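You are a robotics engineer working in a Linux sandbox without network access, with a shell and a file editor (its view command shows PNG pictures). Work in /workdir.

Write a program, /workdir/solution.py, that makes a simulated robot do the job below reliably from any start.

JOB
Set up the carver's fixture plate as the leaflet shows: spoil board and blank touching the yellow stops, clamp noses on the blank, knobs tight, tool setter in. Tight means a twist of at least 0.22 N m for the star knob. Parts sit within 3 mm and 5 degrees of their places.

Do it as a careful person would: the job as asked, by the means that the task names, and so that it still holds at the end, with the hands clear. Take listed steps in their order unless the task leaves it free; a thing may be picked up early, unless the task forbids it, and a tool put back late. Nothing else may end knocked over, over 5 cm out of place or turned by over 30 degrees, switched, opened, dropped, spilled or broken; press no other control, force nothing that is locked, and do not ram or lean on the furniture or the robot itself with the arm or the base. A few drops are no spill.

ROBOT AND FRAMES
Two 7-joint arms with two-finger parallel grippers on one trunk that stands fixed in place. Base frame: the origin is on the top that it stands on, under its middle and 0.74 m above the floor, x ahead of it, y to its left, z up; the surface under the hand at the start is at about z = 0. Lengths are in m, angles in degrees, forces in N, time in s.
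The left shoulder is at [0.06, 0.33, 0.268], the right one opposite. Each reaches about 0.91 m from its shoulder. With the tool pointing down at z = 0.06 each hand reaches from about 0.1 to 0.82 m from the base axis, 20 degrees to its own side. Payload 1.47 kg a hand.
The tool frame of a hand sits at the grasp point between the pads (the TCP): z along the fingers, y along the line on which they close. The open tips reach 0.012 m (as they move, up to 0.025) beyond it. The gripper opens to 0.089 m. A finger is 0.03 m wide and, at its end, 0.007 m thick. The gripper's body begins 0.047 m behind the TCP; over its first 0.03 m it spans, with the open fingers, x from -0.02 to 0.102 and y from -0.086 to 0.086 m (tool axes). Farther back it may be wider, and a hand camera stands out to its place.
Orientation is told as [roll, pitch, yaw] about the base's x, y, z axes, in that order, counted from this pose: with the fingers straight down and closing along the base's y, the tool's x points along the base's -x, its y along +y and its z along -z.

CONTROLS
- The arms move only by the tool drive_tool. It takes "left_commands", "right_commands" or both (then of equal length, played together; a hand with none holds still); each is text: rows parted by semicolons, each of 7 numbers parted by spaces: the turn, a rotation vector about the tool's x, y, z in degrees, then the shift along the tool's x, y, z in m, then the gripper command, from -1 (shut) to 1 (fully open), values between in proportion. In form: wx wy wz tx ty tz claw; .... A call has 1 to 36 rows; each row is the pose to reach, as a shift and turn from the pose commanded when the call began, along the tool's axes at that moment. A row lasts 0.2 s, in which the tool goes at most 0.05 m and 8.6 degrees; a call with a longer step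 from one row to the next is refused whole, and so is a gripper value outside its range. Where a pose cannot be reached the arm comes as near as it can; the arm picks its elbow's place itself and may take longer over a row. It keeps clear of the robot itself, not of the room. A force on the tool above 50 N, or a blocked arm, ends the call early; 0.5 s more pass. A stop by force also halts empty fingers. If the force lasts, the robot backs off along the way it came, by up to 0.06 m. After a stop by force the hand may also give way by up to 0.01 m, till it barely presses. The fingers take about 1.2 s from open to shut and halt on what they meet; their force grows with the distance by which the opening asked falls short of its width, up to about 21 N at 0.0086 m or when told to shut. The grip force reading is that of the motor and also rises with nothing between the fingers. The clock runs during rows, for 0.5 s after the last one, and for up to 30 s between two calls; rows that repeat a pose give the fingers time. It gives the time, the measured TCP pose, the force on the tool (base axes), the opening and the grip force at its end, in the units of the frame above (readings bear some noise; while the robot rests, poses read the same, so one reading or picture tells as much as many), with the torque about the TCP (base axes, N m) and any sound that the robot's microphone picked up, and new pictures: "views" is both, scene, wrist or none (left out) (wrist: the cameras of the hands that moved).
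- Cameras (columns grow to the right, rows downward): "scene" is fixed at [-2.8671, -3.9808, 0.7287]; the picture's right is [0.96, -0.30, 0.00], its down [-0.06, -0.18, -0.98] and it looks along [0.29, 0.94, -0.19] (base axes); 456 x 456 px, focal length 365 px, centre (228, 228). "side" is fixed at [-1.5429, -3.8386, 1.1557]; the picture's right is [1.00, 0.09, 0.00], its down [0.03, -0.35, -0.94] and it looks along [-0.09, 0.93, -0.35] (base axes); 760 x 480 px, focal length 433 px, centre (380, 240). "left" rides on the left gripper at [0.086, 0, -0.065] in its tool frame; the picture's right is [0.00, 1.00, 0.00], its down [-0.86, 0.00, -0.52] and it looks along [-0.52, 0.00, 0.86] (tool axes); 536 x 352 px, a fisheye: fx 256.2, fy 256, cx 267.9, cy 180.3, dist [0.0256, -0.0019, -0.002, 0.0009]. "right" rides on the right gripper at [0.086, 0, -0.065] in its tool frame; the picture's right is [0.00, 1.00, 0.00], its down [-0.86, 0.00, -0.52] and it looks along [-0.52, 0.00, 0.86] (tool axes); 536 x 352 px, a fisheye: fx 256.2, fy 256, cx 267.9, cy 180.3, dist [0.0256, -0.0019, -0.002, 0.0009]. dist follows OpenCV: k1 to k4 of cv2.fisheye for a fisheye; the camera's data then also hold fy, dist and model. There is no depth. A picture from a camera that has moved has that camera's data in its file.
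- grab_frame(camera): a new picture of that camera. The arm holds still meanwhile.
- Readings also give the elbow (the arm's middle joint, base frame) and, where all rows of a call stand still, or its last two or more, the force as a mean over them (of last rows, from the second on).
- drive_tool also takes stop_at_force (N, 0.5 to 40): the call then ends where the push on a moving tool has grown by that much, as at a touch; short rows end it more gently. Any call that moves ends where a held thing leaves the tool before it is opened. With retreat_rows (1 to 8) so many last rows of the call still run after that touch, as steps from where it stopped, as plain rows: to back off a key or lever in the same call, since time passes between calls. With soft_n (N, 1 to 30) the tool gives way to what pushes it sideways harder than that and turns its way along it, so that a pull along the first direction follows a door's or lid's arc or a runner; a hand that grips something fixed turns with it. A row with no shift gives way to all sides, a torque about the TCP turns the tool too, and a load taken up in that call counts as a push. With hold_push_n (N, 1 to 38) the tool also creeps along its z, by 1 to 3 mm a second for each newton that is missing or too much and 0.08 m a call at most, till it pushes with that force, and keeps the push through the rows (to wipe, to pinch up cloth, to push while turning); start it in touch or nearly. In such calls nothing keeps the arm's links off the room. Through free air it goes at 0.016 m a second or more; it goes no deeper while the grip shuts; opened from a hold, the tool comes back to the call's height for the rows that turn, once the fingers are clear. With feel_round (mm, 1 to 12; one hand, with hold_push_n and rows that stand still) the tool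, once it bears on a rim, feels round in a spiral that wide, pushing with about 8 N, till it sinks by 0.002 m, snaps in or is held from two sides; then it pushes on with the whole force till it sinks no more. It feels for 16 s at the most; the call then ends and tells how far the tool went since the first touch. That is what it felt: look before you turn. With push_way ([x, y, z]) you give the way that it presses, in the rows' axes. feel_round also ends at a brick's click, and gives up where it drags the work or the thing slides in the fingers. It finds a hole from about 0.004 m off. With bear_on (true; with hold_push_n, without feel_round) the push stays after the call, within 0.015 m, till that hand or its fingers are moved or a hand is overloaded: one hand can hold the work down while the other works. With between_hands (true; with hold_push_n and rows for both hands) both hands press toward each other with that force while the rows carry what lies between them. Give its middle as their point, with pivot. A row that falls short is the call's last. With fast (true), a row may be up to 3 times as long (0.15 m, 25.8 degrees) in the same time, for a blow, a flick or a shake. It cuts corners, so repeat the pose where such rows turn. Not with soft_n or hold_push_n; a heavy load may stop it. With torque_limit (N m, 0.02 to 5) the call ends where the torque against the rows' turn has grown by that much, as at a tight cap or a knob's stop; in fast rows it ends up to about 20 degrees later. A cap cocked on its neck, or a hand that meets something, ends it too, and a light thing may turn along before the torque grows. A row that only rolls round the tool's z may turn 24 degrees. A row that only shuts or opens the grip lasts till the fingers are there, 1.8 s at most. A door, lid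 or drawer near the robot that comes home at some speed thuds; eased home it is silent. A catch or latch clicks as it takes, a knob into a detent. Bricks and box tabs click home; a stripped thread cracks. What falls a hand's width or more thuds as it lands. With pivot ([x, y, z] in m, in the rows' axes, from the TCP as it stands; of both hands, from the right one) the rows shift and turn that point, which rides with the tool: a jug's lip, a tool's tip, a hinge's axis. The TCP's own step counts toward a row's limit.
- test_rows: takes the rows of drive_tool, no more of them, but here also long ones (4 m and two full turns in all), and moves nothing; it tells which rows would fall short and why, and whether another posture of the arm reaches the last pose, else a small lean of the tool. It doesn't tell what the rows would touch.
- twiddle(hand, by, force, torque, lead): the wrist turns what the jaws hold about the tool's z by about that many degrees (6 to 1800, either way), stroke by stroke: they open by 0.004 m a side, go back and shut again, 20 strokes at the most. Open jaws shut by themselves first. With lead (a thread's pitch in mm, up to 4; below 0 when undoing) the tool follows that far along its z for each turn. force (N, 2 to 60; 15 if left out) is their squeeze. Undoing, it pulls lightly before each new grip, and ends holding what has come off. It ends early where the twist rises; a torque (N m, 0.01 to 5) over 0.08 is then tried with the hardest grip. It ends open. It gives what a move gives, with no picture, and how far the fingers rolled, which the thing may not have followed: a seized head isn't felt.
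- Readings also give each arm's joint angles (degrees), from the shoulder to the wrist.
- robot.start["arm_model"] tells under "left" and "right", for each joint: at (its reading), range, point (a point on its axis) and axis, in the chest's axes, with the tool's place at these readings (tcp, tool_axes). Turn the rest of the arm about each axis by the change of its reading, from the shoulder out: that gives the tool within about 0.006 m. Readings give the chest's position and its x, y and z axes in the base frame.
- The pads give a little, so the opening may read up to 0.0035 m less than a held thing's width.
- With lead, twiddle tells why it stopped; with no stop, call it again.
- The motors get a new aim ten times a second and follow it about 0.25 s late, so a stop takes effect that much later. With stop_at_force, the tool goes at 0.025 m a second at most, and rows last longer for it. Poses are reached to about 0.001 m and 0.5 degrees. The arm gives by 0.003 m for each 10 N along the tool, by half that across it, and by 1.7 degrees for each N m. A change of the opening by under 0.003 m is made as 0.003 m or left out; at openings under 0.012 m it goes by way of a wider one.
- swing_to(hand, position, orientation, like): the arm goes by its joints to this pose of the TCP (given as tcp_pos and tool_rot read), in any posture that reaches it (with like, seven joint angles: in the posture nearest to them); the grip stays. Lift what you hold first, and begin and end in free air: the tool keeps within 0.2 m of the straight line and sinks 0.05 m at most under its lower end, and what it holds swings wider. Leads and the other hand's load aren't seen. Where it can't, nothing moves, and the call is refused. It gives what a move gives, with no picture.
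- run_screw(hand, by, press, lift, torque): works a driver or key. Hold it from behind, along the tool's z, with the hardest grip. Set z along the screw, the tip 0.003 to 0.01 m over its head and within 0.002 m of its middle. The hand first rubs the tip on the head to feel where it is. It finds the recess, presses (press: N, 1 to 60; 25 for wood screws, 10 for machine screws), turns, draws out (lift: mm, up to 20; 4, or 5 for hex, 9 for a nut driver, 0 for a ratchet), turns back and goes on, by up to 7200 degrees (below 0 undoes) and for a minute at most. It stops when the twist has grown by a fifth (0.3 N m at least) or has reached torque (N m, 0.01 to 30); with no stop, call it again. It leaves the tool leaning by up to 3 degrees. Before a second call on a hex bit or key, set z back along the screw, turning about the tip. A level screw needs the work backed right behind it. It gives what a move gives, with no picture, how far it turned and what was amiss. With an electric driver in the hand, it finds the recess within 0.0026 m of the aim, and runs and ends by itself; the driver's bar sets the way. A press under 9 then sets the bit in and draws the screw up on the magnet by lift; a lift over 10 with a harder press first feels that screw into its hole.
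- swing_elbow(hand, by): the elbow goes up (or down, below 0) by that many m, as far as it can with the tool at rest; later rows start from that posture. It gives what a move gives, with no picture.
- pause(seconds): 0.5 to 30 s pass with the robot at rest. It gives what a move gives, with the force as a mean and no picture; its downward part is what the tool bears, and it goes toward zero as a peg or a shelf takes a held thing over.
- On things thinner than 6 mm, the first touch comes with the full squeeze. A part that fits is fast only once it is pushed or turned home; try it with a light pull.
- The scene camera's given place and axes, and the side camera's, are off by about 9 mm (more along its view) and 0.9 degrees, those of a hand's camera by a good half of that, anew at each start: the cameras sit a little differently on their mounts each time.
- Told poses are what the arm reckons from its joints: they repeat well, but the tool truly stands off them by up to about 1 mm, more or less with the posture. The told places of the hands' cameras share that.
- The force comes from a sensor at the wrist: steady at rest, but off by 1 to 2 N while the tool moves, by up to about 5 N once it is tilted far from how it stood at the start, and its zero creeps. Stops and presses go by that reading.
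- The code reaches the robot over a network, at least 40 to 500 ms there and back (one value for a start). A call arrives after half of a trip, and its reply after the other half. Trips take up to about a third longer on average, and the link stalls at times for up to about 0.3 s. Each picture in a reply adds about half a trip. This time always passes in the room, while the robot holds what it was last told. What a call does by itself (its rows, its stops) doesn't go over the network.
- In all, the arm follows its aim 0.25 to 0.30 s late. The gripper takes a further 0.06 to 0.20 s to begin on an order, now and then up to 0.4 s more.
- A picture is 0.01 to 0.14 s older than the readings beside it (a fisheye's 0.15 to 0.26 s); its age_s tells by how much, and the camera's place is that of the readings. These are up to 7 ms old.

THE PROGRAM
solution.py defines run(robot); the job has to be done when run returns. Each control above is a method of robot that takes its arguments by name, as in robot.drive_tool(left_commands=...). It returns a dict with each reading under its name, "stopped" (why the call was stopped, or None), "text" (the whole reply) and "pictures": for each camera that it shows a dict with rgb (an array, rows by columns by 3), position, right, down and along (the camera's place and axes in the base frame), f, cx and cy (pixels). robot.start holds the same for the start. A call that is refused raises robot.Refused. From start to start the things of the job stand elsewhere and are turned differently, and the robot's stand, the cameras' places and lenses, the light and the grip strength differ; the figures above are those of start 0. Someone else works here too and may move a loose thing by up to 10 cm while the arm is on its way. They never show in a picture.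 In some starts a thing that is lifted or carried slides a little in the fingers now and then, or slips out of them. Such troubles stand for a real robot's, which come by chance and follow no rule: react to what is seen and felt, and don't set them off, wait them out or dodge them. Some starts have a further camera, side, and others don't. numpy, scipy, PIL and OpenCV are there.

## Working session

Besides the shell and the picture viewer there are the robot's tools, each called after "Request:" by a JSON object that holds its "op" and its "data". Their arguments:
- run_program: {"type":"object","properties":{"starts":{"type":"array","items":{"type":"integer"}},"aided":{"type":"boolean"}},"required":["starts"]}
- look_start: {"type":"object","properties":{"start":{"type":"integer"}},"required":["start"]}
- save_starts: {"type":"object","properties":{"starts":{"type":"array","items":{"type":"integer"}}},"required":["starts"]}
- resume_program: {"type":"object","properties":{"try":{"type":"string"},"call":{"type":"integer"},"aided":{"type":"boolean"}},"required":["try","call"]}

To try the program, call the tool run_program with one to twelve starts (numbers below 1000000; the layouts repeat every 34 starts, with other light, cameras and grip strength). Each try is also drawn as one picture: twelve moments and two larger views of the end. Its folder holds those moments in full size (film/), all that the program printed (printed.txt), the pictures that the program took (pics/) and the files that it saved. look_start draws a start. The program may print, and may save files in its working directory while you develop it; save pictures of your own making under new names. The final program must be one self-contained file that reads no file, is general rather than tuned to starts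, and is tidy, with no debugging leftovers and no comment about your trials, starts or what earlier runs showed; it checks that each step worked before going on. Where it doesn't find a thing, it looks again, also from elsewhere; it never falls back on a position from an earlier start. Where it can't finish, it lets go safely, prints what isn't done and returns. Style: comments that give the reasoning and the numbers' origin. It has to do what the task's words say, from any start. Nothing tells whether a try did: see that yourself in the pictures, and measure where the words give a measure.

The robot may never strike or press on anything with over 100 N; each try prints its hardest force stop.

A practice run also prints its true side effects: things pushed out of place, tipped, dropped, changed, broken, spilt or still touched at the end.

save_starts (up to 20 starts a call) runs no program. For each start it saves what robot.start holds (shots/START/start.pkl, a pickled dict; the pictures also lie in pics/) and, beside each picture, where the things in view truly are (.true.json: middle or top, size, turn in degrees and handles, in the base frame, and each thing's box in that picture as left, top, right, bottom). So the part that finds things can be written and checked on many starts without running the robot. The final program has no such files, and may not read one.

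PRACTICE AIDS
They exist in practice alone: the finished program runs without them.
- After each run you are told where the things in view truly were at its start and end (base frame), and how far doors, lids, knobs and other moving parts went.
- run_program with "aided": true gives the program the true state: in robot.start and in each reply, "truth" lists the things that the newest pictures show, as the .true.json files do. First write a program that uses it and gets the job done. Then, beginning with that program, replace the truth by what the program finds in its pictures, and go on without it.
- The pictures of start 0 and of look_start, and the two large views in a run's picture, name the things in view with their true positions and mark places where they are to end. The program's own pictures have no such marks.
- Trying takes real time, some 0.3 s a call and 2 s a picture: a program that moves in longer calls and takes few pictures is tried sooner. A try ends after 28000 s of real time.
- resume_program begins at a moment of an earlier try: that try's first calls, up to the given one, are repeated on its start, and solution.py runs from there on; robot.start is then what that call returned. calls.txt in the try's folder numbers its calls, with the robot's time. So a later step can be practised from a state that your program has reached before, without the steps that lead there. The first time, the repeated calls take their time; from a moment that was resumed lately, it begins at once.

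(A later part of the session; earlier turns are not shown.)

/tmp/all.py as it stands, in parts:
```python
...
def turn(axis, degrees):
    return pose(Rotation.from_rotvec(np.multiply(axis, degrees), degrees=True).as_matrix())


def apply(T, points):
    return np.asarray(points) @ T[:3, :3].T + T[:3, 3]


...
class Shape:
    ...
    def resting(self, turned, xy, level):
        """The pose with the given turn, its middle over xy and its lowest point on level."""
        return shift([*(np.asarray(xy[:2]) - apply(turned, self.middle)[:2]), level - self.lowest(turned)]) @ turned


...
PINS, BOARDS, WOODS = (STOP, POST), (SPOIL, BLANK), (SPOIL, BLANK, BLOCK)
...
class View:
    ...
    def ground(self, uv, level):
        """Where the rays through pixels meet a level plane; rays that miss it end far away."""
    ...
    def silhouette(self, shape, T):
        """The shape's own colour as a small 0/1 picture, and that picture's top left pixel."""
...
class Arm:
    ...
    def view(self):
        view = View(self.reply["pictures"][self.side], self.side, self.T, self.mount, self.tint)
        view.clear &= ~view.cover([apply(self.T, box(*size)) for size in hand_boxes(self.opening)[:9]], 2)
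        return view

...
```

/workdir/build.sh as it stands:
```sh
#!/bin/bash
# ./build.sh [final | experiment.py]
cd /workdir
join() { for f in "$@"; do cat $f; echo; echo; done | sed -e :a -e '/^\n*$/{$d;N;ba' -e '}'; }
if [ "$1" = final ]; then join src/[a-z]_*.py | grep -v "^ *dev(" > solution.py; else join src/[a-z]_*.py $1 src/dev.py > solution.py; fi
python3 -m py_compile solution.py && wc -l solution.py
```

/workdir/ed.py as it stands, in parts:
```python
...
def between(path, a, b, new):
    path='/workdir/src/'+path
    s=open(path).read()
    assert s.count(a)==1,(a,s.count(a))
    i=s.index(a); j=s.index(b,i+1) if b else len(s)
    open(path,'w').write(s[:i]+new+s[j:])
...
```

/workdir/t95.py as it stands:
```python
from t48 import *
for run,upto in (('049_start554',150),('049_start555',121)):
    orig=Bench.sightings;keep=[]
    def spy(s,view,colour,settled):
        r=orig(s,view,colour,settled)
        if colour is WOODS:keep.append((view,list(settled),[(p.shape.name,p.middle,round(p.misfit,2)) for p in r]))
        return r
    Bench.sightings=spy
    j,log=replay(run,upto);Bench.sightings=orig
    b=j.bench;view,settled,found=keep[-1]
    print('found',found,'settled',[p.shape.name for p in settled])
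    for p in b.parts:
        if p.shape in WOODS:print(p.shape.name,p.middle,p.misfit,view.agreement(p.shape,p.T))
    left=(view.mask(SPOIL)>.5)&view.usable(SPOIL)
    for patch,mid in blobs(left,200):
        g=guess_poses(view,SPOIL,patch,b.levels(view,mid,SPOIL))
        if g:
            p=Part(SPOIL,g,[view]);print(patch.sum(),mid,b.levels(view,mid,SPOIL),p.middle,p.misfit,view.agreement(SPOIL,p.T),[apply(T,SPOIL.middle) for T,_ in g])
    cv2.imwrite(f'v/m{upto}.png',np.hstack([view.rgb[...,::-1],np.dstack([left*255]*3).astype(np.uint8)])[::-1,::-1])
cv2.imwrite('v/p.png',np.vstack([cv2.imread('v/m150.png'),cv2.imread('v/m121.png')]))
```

```bash
cd /workdir && export OMP_NUM_THREADS=1 && cat t48.py && cat ed.py && sed -n 1,291p src/a_parts.py
```

```text
# replay a run's calls through the present program: python3 t48.py run upto ; stops at first divergence or at call upto
from lib import *
import lib
class Stop(Exception):pass
class Replay:
    class Refused(Exception):pass
    def __init__(s,log,upto):s.log=log;s.i=0;s.start=log[0][2];s.upto=upto
    def __getattr__(s,name):
        def f(**kw):
            s.i+=1
            if s.i>=min(s.upto,len(s.log)):raise Stop(f'end at {s.i}')
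            n,k,r=s.log[s.i]
            if n!=name or set(k)!=set(kw):raise Stop(f'diverged at {s.i}: {name} {list(kw)} vs {n} {list(k)}')
            if isinstance(r,str):raise s.Refused(r)
            return r
        return f
def replay(run,upto,quiet=True):
    log=load(run);r=Replay(log,upto);j=Job(r)
    if quiet:lib.dev=lambda *a:None
    try:j.work()
    except Stop as e:print(e)
    except Trouble as e:print('gave up',e)
    return j,log
if __name__=='__main__':
    j,log=replay(sys.argv[1],int(sys.argv[2]))
    b=j.bench
    for p in b.parts:print(p.shape.name,p.middle,round(p.lean),'yaw %.0f'%np.degrees(np.arctan2(p.T[1,0],p.T[0,0])),round(p.misfit,2),'fitted'*(p.place is not None))
    for a in b.arms:print(np.degrees(a.tried).round(),[np.degrees(q).round() for q in a.shunned])
def sub(path, old, new, count=1):
    path='/workdir/src/'+path if '/' not in path else path
    s=open(path).read()
    assert s.count(old)==count, (path, old, s.count(old))
    open(path,'w').write(s.replace(old,new))
def between(path, a, b, new):
    path='/workdir/src/'+path
    s=open(path).read()
    assert s.count(a)==1,(a,s.count(a))
    i=s.index(a); j=s.index(b,i+1) if b else len(s)
    open(path,'w').write(s[:i]+new+s[j:])
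A,B,C,D,E,F='a_parts.py','b_vision.py','c_motion.py','d_bench.py','e_plans.py','f_job.py'
"""Set up the carver's fixture plate in the leaflet's order.

Stops, spoil board, blank, heel posts, clamps, knobs and tool setter are found with the hand
cameras by fitting their outlines, carried by whichever arm has room, and seated by touch.
Lengths are in m and angles in degrees unless a name says otherwise; poses are 4 x 4 matrices.
"""
import collections
import copy
import functools
import itertools

import cv2
import numpy as np
from numpy.linalg import inv, norm
from scipy.ndimage import maximum_filter1d
from scipy.optimize import least_squares
from scipy.sparse.csgraph import dijkstra
from scipy.spatial import ConvexHull
from scipy.spatial.distance import cdist
from scipy.spatial.transform import Rotation

# ------------------------------------------------------------------------------------ geometry

X, Y, Z = np.eye(3)


class Trouble(Exception):
    """A step did not work out; the message says why."""


def pose(rotation=np.eye(3), position=(0, 0, 0)):
    T = np.eye(4)
    T[:3, :3], T[:3, 3] = rotation, position
    return T


def shift(position):
    return pose(position=position)


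def turn(axis, degrees):
    return pose(Rotation.from_rotvec(np.multiply(axis, degrees), degrees=True).as_matrix())


def apply(T, points):
    return np.asarray(points) @ T[:3, :3].T + T[:3, 3]


def unit(v):
    return v / (norm(v, axis=-1, keepdims=True) + 1e-12)


def angle(u, v):
    return np.degrees(np.arccos(np.clip(unit(u) @ unit(v), -1, 1)))


def rotation_between(A, B):
    """Rotation vector (radians, base axes) that takes pose A's axes to pose B's."""
    return Rotation.from_matrix(B[:3, :3] @ A[:3, :3].T).as_rotvec()


def blend(A, B, share):
    R = Rotation.from_rotvec(share * rotation_between(A, B)).as_matrix() @ A[:3, :3]
    return pose(R, A[:3, 3] + share * (B[:3, 3] - A[:3, 3]))


def ramp(value, low, high):
    return np.clip((value - low) / (high - low), 0, 1)


def disc(radius):
    return cv2.getStructuringElement(cv2.MORPH_ELLIPSE, (2 * radius + 1,) * 2)


def lathe(*profile):
    """Corners of a convex turned body, from (radius, height) pairs."""
    a = np.radians(np.arange(0, 360, 15))
    return np.vstack([np.c_[r * np.cos(a), r * np.sin(a), np.full(len(a), z)] for r, z in profile])


def box(low, high):
    return np.array(list(itertools.product(*zip(low, high))))


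def slab(length, width, height):
    return box((-length / 2, -width / 2, 0), (length / 2, width / 2, height))


def beyond(corners, points):
    """How far points lie outside a convex body as seen from above, below zero inside."""
    sides = ConvexHull(corners[:, :2]).equations
    return (points[..., :2] @ sides[:, :2].T + sides[:, 2]).max(-1)


def skin(pieces, spacing=0.004):
    """Points that cover the surfaces of convex pieces, for clearance checks."""
    points = []
    for piece in pieces:
        for a, b, c in piece[ConvexHull(piece).simplices]:
            n = int(max(norm(b - a), norm(c - a), norm(c - b)) / spacing) + 1
            i, j = np.triu_indices(n + 1)
            points.append(a + np.outer(i / n, b - a) + np.outer((j - i) / n, c - a))
    points = np.vstack(points)
    return points[np.unique(np.round(points / spacing * 1.3), axis=0, return_index=True)[1]]


# ------------------------------------------------------------------------------- the kit's parts
# All sizes are those of the kit, measured from close views with a calibrated hand camera.
# A part's frame has its origin in the middle of its underside and z up as it is fitted.

class Shape:
    """A kind of part.

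    pieces: convex bodies in its colour;
    marks: bodies in another colour, each with the side from which it hides the pieces;
    rests: (turn, yaws, rarity) for each way it can lie on a level top;
    pinches: (closing axis, width, point to hold, how far the tips may pass below that point);
    spin: the turn about z after which it looks the same again;
    reversed: the turn that stands the pieces on their heads in the same place, which only the marks give away.
    """

    def __init__(self, name, pieces, rests, pinches=(), spin=360, marks=(), count=1):
        self.name, self.pieces, self.rests, self.pinches = name, pieces, rests, pinches
        self.spin, self.marks, self.count, self.kind = spin, marks, count, self
        self.corners = np.vstack(list(pieces) + [corners for corners, _ in marks])
        self.height = self.corners[:, 2].max()
        self.middle = Z * self.height / 2
        self.radius = norm(self.corners - self.middle, axis=1).max()
        self.skin = skin(pieces)
        self.reversed = shift((pieces[0][:, 2].min() + pieces[0][:, 2].max()) * Z) @ UPSIDE_DOWN

    def looking(self, pieces):
        """The same kind of part with another outline."""
        other = copy.copy(self)
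        other.pieces, other.marks = pieces, ()
        return other

    def lowest(self, T):
        return apply(T, self.corners)[:, 2].min()

    def resting(self, turned, xy, level):
        """The pose with the given turn, its middle over xy and its lowest point on level."""
        return shift([*(np.asarray(xy[:2]) - apply(turned, self.middle)[:2]), level - self.lowest(turned)]) @ turned


UPRIGHT, UPSIDE_DOWN, ON_SIDE, ON_END = np.eye(4), turn(X, 180), turn(X, 90), turn(Y, -90)
ROUND = 15
ROUND_RESTS = [(UPRIGHT, [0], 0), (ON_END, range(0, 360, 20), 0.03), (UPSIDE_DOWN, [0], 0.1)]
FLAT_RESTS = [(UPRIGHT, range(0, 180, 10), 0)]
SPIGOT = 0.013


def pin_shape(name, radius, height):
    """The tips end 6 mm above the head's shoulder, and so above the plate; lying, it can also be held endwise."""
    pieces = [lathe((0.0033, 0), (0.0045, 0.002), (0.0045, SPIGOT)), lathe((radius, SPIGOT), (radius, height))]
    pinches = [(Y, 2 * radius, 0.029 * Z, 0.01), (Z, height, height / 2 * Z, 0.006)]
    return Shape(name, pieces, ROUND_RESTS, pinches, ROUND, count=3)


def board_shape(name, thickness):
    """Held 25 mm off the middle, the fingers come down between the studs and the stops."""
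    pinches = [(Y, 0.056, np.array([x, 0, thickness / 2]), 0.003)
               for x in (0, -0.025, 0.025, -0.05, 0.05, -0.075, 0.075)]
    return Shape(name, [slab(0.18, 0.056, thickness)], FLAT_RESTS, pinches, 180)


STOP = pin_shape("yellow stop", 0.008, 0.036)
POST = pin_shape("red heel post", 0.011, 0.041)
SPOIL = board_shape("spoil board", 0.010)
BLANK = board_shape("blank", 0.018)
BLOCK = Shape("post block", [slab(0.17, 0.096, 0.02)], FLAT_RESTS)

# The clamp's x points to its bevelled nose; the hole lies off the middle, toward the nose.
CLAMP_HOLE = np.array([0.009, 0, 0])
CLAMP = Shape(
    "strap clamp",
    [np.array([(x, y, z) for y in (-0.012, 0.012)
               for x, z in ((0.041, 0), (0.041, 0.003), (0.028, 0.01), (-0.041, 0.01), (-0.041, 0))])],
    [(UPRIGHT, range(0, 360, 12), 0), (ON_END, range(0, 360, 30), 0.1),
     (ON_SIDE, range(0, 360, 12), 0.2), (inv(ON_SIDE), range(0, 360, 12), 0.2)],
    [(axis, width, np.array([x, 0, 0.005]), 0.003)
     for x in (0.009, -0.008, 0.021, -0.028) for axis, width in ((Y, 0.024), (Z, 0.01))]
    + [(X, 0.082, 0.005 * Z, 0.004)],
    marks=[(lathe((0.0045, 0.01)) + CLAMP_HOLE, Z), (lathe((0.0045, 0)) + CLAMP_HOLE, -Z)], count=3)

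# Six lobes round a core, on a brass hub. The first lobe lies on x, so pads along y meet two each.
# Toppled, it stands on one lobe or two, or leans at 52 degrees on two and the hub.
KNOB = Shape(
    "star knob",
    [lathe((0.0145, 0.011), (0.0145, 0.023))]
    + [apply(turn(Z, a), lathe((0.005, 0.011), (0.005, 0.023))[::2] + 0.0125 * X) for a in range(0, 360, 60)],
    [(UPRIGHT, range(0, 60, 15), 0), (UPSIDE_DOWN, range(0, 60, 15), 0.1)]
    + [(toppled, range(0, 360, 20), 0.1) for toppled in (ON_END, ON_SIDE, turn(X, 52))],
    [(Y, 0.032, 0.017 * Z, 0.008), (Z, 0.023, 0.0115 * Z, 0.008)], 60,
    [(lathe((0.008, 0), (0.008, 0.011)), 0 * Z)], count=3)

SETTER = Shape("tool setter", [lathe((0.0152, 0), (0.016, 0.0008), (0.016, 0.0255))],
               [(UPRIGHT, [0], 0), (ON_END, range(0, 360, 20), 0.1), (UPSIDE_DOWN, [0], 0.1)],
               [(Y, 0.032, 0.02 * Z, 0.007)], ROUND, [(lathe((0.009, 0.0255), (0.009, 0.031)), Z)])

PINS, BOARDS, WOODS = (STOP, POST), (SPOIL, BLANK), (SPOIL, BLANK, BLOCK)
COLOURS = [(STOP,), (POST,), WOODS, (CLAMP,), (KNOB,), (SETTER,)]
SHAPES = sum(COLOURS, ())

# The plate's frame has its origin on the top face, under the blank's middle, with x toward the
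# leaflet and y toward the end stop, as the leaflet's view from above has it.
PLATE_TOP = 0.018
PLATE_BODY = box((-0.11, -0.145, -PLATE_TOP), (0.11, 0.145, 0))
STOP_HOLES = [(0, 0.0982), (0.0362, 0.05), (0.0362, -0.05)]
# A pin can shift this far off its hole's axis before it bears on the wall.
PLAY = 0.0008
POST_HOLES = [(0.088, 0), (-0.088, 0.048), (-0.088, -0.048)]
POCKET, POCKET_DEPTH = (0.07, -0.108), 0.008
SUNK = {STOP: SPIGOT, POST: SPIGOT, SETTER: POCKET_DEPTH}
STACK = SPOIL.height + BLANK.height
STUDS = [(0.05, 0), (-0.05, 0.048), (-0.05, -0.048)]
STUD_HEIGHT = 0.045
STUD_BODIES = [lathe((0.004, 0), (0.004, STUD_HEIGHT)) + (*xy, 0) for xy in STUDS]
PLAIN_HOLES = [(0.088, 0.1), (0.088, 0.05), (0.088, -0.05), (-0.04, 0.125), (-0.04, -0.125),
               (-0.088, 0.1), (-0.088, 0), (-0.088, -0.1)]
# Circles to sight on: (middle, outer radius, the part whose colour it has).
DARK = "dark hole"
RINGS = ([(xy, 0.012, STOP) for xy in STOP_HOLES] + [(xy, 0.012, POST) for xy in POST_HOLES]
         + [(POCKET, 0.0233, SETTER)])
CIRCLES = RINGS + [(xy, 0.0049, DARK) for xy in PLAIN_HOLES]

# The leaflet leans back on a stand, at 60 degrees; its frame has its origin in the middle of its foot.
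LEAFLET_BODY = np.array([(x, y, z) for y in (-0.21, 0.21) for x, z in ((0, 0), (0.15, 0.265), (0.193, 0))])
LEAFLET_FACES = np.vstack([np.unique(ConvexHull(LEAFLET_BODY).equations.round(6), axis=0), (0, 0, 1, -0.265)])

# The robot's fixed parts as balls (x, y, z, radius): the mast's foot and bracket, its pole, which
# leans back by 1 in 4, and its head; then the column under a shoulder, from the shoulder's foot.
MAST = np.array([(0, 0, 0.02, 0.055), (0, 0, 0.07, 0.045), (0.04, 0, 0.1, 0.037), (-0.05, 0, 0.1, 0.04)]
                + [(0.03 - z / 4, 0, z, 0.025) for z in np.arange(0.13, 0.77, 0.03)] + [(-0.16, 0, 0.82, 0.07)])
COLUMN = np.array([(0, 0, 0.01, 0.068)] + [(0, 0, z, 0.057) for z in np.arange(0.05, 0.24, 0.045)])
COLUMN_BODIES = [lathe((0.066, 0), (0.066, 0.014)), lathe((0.052, 0), (0.052, 0.3))]

# ------------------------------------------------------------------------------------- the hand

FULL_OPENING = 0.089
FINGER_WIDTH = 0.03
PAD_HALF_WIDTH = FINGER_WIDTH / 2 + 0.001
NO_LOAD = np.zeros((0, 3))
# The tool's axes at zero roll, pitch and yaw, and the camera's nominal mount, both as specified.
TOOL_DOWN = pose(np.diag([-1.0, 1, -1]))
CAMERA_MOUNT = pose(np.array([Y, unit(np.array([-0.856, 0, -0.517])), unit(np.array([-0.517, 0, 0.856]))]).T,
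                    (0.086, 0, -0.065))


def tip_reach(opening):
    """How far the tips stand beyond the TCP: they swing on links of 55 mm (from touching a top)."""
    return np.sqrt(0.055 ** 2 - ((opening - 0.017) / 2) ** 2) - 0.0296


def hand_boxes(opening):
    """The gripper as (low, high) boxes in its tool frame, sized from the other hand's pictures."""
    w, tip = opening / 2, tip_reach(opening)
    finger = [((-PAD_HALF_WIDTH, w, tip - 0.04), (PAD_HALF_WIDTH, w + 0.007, tip)),
              ((-0.009, w, tip - 0.042), (0.009, w + 0.0135, tip - 0.007)),
              ((-0.015, w - 0.004, tip - 0.058), (0.015, w + 0.025, tip - 0.04)),
              ((-0.015, 0.02, tip - 0.1), (0.015, min(w + 0.05, 0.087), tip - 0.058))]
    mirrored = [((a[0], -b[1], a[2]), (b[0], -a[1], b[2])) for a, b in finger]
    body = [((-0.024, -0.054, -0.08), (0.034, 0.054, -0.047)),
            ((-0.036, -0.054, -0.17), (0.038, 0.054, -0.08)),
            ((-0.057, -0.02, -0.125), (-0.03, 0.02, -0.078)),
            ((0.035, -0.01, -0.127), (0.08, 0.01, -0.088)),
            ((0.074, -0.016, -0.1), (0.11, 0.016, -0.062)),
            ((-0.046, -0.046, -0.29), (0.046, 0.046, -0.17))]
    return np.array(finger + mirrored + body)


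def hand_corners(opening):
    return np.vstack([box(low, high) for low, high in hand_boxes(opening)])


@functools.cache
def hand_skin(*openings):
    """Points all over the hand, with its fingers at each of the openings."""
    fingers = [box(*size) for opening in openings for size in hand_boxes(opening)[:8]]
    return np.vstack([skin(fingers, 0.004), skin([box(*size) for size in hand_boxes(0)[8:]], 0.009),
                      *(hand_corners(opening) for opening in openings)])


@functools.cache
def hand_shell(opening):
    """A coarser skin, for keeping the hand off the walls and the leaflet."""
    return np.vstack([skin([box(*size) for size in hand_boxes(opening)[:-1]], 0.025), hand_corners(opening)[:-8]])


def tool_pose(position, yaw, pitch=0):
    return shift(position) @ turn(Z, yaw) @ turn(Y, pitch) @ TOOL_DOWN
```

```bash
cd /workdir && export OMP_NUM_THREADS=1 && time python3 t95.py 2>&1 | tail -20
```

```text
yellow stop: there is no room to set it down as it is held.
spoil board: the hand met something on its way down.
end at 150
found [] settled ['post block', 'blank']
post block [0.4544 0.1727 0.0109] 0.17329270863406931 (np.float64(0.11567796610169491), np.float32(0.97736603))
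blank [0.2917 0.1893 0.0096] 0.1344432489336641 (np.float64(0.5782472613458529), np.float32(0.9791536))
spoil board [ 0.3309 -0.1043  0.0222] 0.24550774878725734 (np.float64(1.0), np.float32(0.75158054))
9933 [280.3859 211.0131] [np.float64(0.018)] [ 0.319  -0.1226  0.0231] 0.47152690306140155 (np.float64(0.9393075786362677), np.float32(0.9711493)) [array([ 0.3156, -0.11  ,  0.023 ])]
738 [286.9648 337.0718] [0] [0.2903 0.1874 0.005 ] 0.04734419293497816 (np.float64(0.6607892527287993), np.float32(0.9223782)) [array([0.2906, 0.2224, 0.005 ]), array([0.2502, 0.2093, 0.005 ])]
290 [220.6862 335.8   ] [0] [0.4329 0.1763 0.005 ] 0.14314444252167868 (np.float64(0.21982414068745004), np.float32(0.9907483)) [array([0.4361, 0.1949, 0.005 ])]
spoil board: the hand met something on its way down.
end at 121
found [] settled ['post block', 'blank']
post block [0.4049 0.423  0.0109] 0.3555987001356615 (np.float64(0.07745865970409051), np.float32(1.0))
blank [0.3079 0.4353 0.0093] 0.22414805916386427 (np.float64(0.7146067415730337), np.float32(0.97671384))
spoil board [0.2801 0.1448 0.0227] 0.10378222946233906 (np.float64(1.0), np.float32(0.70748305))
11890 [283.2048 192.6539] [np.float64(0.018)] [0.2682 0.1119 0.0231] 0.43421556877062484 (np.float64(0.973679400475233), np.float32(0.96441734)) [array([0.2657, 0.1192, 0.023 ])]
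1229 [246.2172 335.4955] [0] [0.3073 0.4343 0.005 ] 0.17963615878115913 (np.float64(0.791907514450867), np.float32(0.9568328)) [array([0.3195, 0.4579, 0.005 ]), array([0.3556, 0.4502, 0.005 ]), array([0.3739, 0.4418, 0.005 ])]
real	0m35.616s
user	0m35.029s
sys	0m0.691s
```

```bash
cd /workdir && export OMP_NUM_THREADS=1 && cat > e_x.py <<'EOF'
from ed import *
between(B,"    scored = []\n    for level, (turned, yaws, rarity)","    scored.sort(key=lambda guess",'''    scored = []
    for level, (turned, yaws, rarity) in itertools.product(levels, shape.rests):
        for yaw in yaws:
            rest, uv, score = turn(Z, yaw) @ turned, middle, 0
            height = apply(shape.resting(rest, (0, 0), level), shape.middle)[2]
            # Seen aslant, a board's outline changes so much with its place that it is drawn anew where it matched.
            for _ in range(3 if shape in WOODS else 1):
                image, origin = view.silhouette(shape, shape.resting(rest, view.ground(uv, height), level))
                if (np.array(image.shape) <= evidence.shape).all():
                    _, score, _, corner = cv2.minMaxLoc(cv2.matchTemplate(evidence, image, cv2.TM_CCORR))
                    uv = uv + low - rim + corner - origin
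            scored.append((score * (1 - rarity), shape.resting(rest, view.ground(uv, height), level),
                           rarity + 0.1 * (level > min(levels))))
''')
EOF
python3 e_x.py && ./build.sh && time python3 t95.py 2>&1 | tail -20; cat lib.py
```

```text
2510 solution.py
yellow stop: there is no room to set it down as it is held.
spoil board: the hand met something on its way down.
end at 150
found [('spoil board', array([ 0.3189, -0.1338,  0.0233]), np.float64(0.06))] settled ['post block', 'blank']
post block [0.4544 0.1727 0.0109] 0.17387311046321507 (np.float64(0.1156289707750953), np.float32(0.97736603))
blank [0.2917 0.1893 0.0096] 0.1344432489336641 (np.float64(0.5782472613458529), np.float32(0.9791536))
spoil board [ 0.3189 -0.134   0.0234] 0.05877464864393622 (np.float64(0.9446041786467319), np.float32(0.9835219))
9933 [280.3859 211.0131] [np.float64(0.018)] [ 0.3189 -0.1338  0.0233] 0.057391318183467765 (np.float64(0.9447545717035611), np.float32(0.9860663)) [array([ 0.3181, -0.1244,  0.023 ])]
738 [286.9648 337.0718] [0] [0.2903 0.1873 0.005 ] 0.04778493790150229 (np.float64(0.661344537815126), np.float32(0.9223782)) [array([0.2922, 0.1974, 0.005 ]), array([0.2605, 0.1897, 0.005 ])]
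290 [220.6862 335.8   ] [0] [0.4329 0.1762 0.005 ] 0.14510928247110555 (np.float64(0.22), np.float32(0.9907483)) [array([0.4321, 0.1827, 0.005 ])]
spoil board: the hand met something on its way down.
end at 121
found [('spoil board', array([0.2683, 0.0991, 0.0231]), np.float64(0.03))] settled ['post block', 'blank']
post block [0.405  0.423  0.0109] 0.35479767892012615 (np.float64(0.07742496737712048), np.float32(1.0))
blank [0.3079 0.4353 0.0093] 0.22414805916386427 (np.float64(0.7146067415730337), np.float32(0.97671384))
spoil board [0.2683 0.099  0.0231] 0.03341534164366944 (np.float64(0.9762297788048862), np.float32(0.98606527))
11890 [283.2048 192.6539] [np.float64(0.018)] [0.2683 0.0991 0.0231] 0.028689446592651713 (np.float64(0.9762022806147744), np.float32(0.9868204)) [array([0.2681, 0.1054, 0.023 ])]
1229 [246.2172 335.4955] [0] [0.3072 0.4343 0.005 ] 0.17628344571873567 (np.float64(0.7922185430463576), np.float32(0.95692277)) [array([0.3165, 0.4396, 0.005 ]), array([0.3459, 0.4313, 0.005 ])]
import glob,pickle,time,sys,os
SRC=os.environ.get('SRC','/workdir/src')
exec(compile('\n'.join(open(f).read() for f in sorted(glob.glob(SRC+'/[a-z]_*.py'))),'/tmp/all.py','exec'))
open('/tmp/all.py','w').write('\n'.join(open(f).read() for f in sorted(glob.glob(SRC+'/[a-z]_*.py'))))
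np.set_printoptions(precision=4,suppress=True,linewidth=170)
def load(run):
    log=pickle.load(open(glob.glob(f'/workdir/runs/{run}/log.pkl')[0],'rb'))
    for _,_,r in log:
        if isinstance(r,dict):
            for p in r['pictures'].values(): p['rgb']=cv2.imdecode(np.frombuffer(p['rgb'],np.uint8),1)
    return log
class Fake:
    """kinematic stand-in: moves as told, no pictures"""
    class Refused(Exception):pass
    def __init__(s,start): s.start=start
NAMES={'yellow stop':STOP,'red heel post':POST,'blue strap clamp':CLAMP,'spoil board':SPOIL,'thick carving blank':BLANK,'green tool setter':SETTER,'star knob':KNOB,'drilled post block':BLOCK}
def bench_of(log):
    """Bench calibrated from a log's first pictures; returns it and the index after calibration"""
    b=Bench(Fake(log[0][2]));b.overviews=[a.view() for a in b.arms];b.plate=find_plate(b.overviews)
    pics=[(i,next(iter(r['pictures']))) for i,(n,kw,r) in enumerate(log) if i and isinstance(r,dict) and r['pictures']]
    while b.plate is None:
        b.overviews.append(view_at(b,log,pics.pop(0)[0]));b.plate=find_plate(b.overviews[-1:])
    b.measure_room();b.rms=[]
    for k in range(2):
        vs=[view_at(b,log,pics.pop(0)[0]) for _ in range(4)];a=b.arm
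        a.mount,a.plate,e=calibrate(vs,b.plate);b.set_plate(a.plate);b.rms.append(e)
        for v in b.overviews+vs:
            if v.side==a.side:v.set_mount(a.mount)
        b.overviews+=vs
    b.measure_room()
    return b,[i for i,_ in pics]
def view_at(b,log,i):
    r=log[i][2];a=[a for a in b.arms if a.side in r['pictures']][0]
    for x in b.arms:x.read(r)
    b.arm=a;a.picture=a.view
    if a.plate is not None:b.set_plate(a.plate)
    return b.look()
def truth_of(log,upto=None):
    T={}
    for _,_,r in log[:upto]:
        if isinstance(r,dict):
            for t in r.get('truth',[]):T[t['name'],tuple(t['centre'])]=t
    return list(T.values())
def draw(v,parts,sc=2,dim=True):
    im=v.rgb[...,::-1].copy()
    if dim: im[~v.clear]=im[~v.clear]//2
    im=cv2.resize(im,None,fx=sc,fy=sc,interpolation=cv2.INTER_CUBIC)
    for p in parts:
        _,uv,_=v.outline(p.shape,p.T)
        for u in uv[::2]:cv2.circle(im,tuple(np.round((u+.5)*sc-.5).astype(int)),0,(255,0,255),-1)
    return np.ascontiguousarray(im[::-1,::-1])
def sheet(path,ims,cols):
    h=max(i.shape[0] for i in ims);w=max(i.shape[1] for i in ims)
    ims=[np.pad(i,((0,h-i.shape[0]),(0,w-i.shape[1]),(0,0))) for i in ims]
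    while len(ims)%cols: ims.append(ims[0]*0)
    cv2.imwrite(path,np.vstack([np.hstack(ims[i:i+cols]) for i in range(0,len(ims),cols)]))
def compare(p,T):
    c=[t for t in T if NAMES.get(t['name']) is p.shape]
    if not c:return f'{p.shape.name:14s} {p.middle} no truth'
    t=min(c,key=lambda t:norm(p.middle-t['centre']))
    per={CLAMP:360,KNOB:60,SPOIL:180,BLANK:180,BLOCK:180}.get(p.shape)
    dy=((np.degrees(np.arctan2(p.T[1,0],p.T[0,0]))-t['yaw']-90*(p.shape is CLAMP)+per/2)%per-per/2) if per else 0
    return f"{p.shape.name:14s} {p.middle[:2].round(3)} err {np.round((p.middle-t['centre'])*1000,1)} dyaw {dy:.1f} lean {p.lean:.0f}/{t['tilt']} misfit {p.misfit:.2f} range {p.range:.2f} n{len(p.views)}"
def crop(v,shape,T,size=300,label='',mask=False):
    c=v.project(apply(T,shape.middle));r=max(np.abs(v.project(apply(T,shape.corners))-c).max()*1.25,14);sc=size/2/r
    M=np.array([[-sc,0,size/2+sc*c[0]],[0,-sc,size/2+sc*c[1]]])
    src=v.rgb[...,::-1] if not mask else cv2.cvtColor((v.mask(shape)*255).astype(np.uint8),cv2.COLOR_GRAY2BGR)
    im=cv2.warpAffine(np.ascontiguousarray(src),M,(size,size),flags=cv2.INTER_CUBIC)
    if not mask: im=np.clip(im*(200/max(np.percentile(im,90),60)),0,255).astype(np.uint8)
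    _,uv,n=v.outline(shape,T)
    if len(uv):
        o,f=v.edges(shape,uv,n,3)
        for u in uv:cv2.circle(im,tuple(np.round(M@[*u,1]).astype(int)),1,(255,0,255),-1)
        for u in (uv+n*o[:,None])[f]:cv2.circle(im,tuple(np.round(M@[*u,1]).astype(int)),1,(0,255,0),-1)
    cv2.putText(im,label,(2,12),0,.42,(0,0,0),3);cv2.putText(im,label,(2,12),0,.42,(255,255,255),1)
    return im
def dev(*a):print(*a)
def true_bench(s):
    import cam
    d=cam.start(s);b=Bench(Fake(d));T=cam.truth(s)
    b.overviews=[a.view() for a in b.arms];b.plate=find_plate(b.overviews)
    if b.plate is None:b.plate=shift([{9:.3326,19:.28}[s],{9:.098,19:.1}[s],.018])
    b.plate=shift([.3326 if b.plate[0,3]>.31 else .28,round(b.plate[1,3]*20)/20,.018])
    b.measure_room();b.room.left=b.plate[1,3]+.6
    for t in T:
        if t['name']=='leaflet':b.room.leaflet=shift([*t['centre'][:2],0])@turn(Z,t['yaw']+90)@shift([-.0965,0,0])
    if not any(t['name']=='drilled post block' for t in T):T.append(dict(name='drilled post block',centre=[b.plate[0,3]+.12,b.plate[1,3]+.273,.01],yaw=90,tilt=0))
    for t in T:
        sh=NAMES.get(t['name'])
        if sh is None:continue
        p=Part.__new__(Part);p.shape=sh;p.held=p.place=None;p.misfit=0;p.views=[];p.picked=[]
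        p.T=sh.resting(turn(Z,t['yaw']+90*(sh is CLAMP))@turn(Y,t['tilt']),t['centre'],0);b.parts.append(p)
    for a in b.arms:a.q=REST
    return b
def saved_bench(run):
    """Bench as surveyed in a run"""
    log=pickle.load(open(f'/workdir/runs/{run}/log.pkl','rb'));st=log[0][2]
    for p in st['pictures'].values(): p['rgb']=cv2.imdecode(np.frombuffer(p['rgb'],np.uint8),1)
    d=pickle.load(open(f'/workdir/runs/{run}/bench.pkl','rb'));b=Bench(Fake(st));b.plate=d['plate'];vars(b.room).update(d['room'])
    for nm,T,m in d['parts']:
        p=Part.__new__(Part);p.shape=[s for s in SHAPES if s.name==nm][0];p.held=p.place=None;p.misfit=m;p.views=[];p.picked=[];p.T=T;b.parts.append(p)
    for a in b.arms:a.q=REST
    return b
def TRUE(p):return ''
real	0m36.335s
user	0m35.814s
sys	0m0.617s
```

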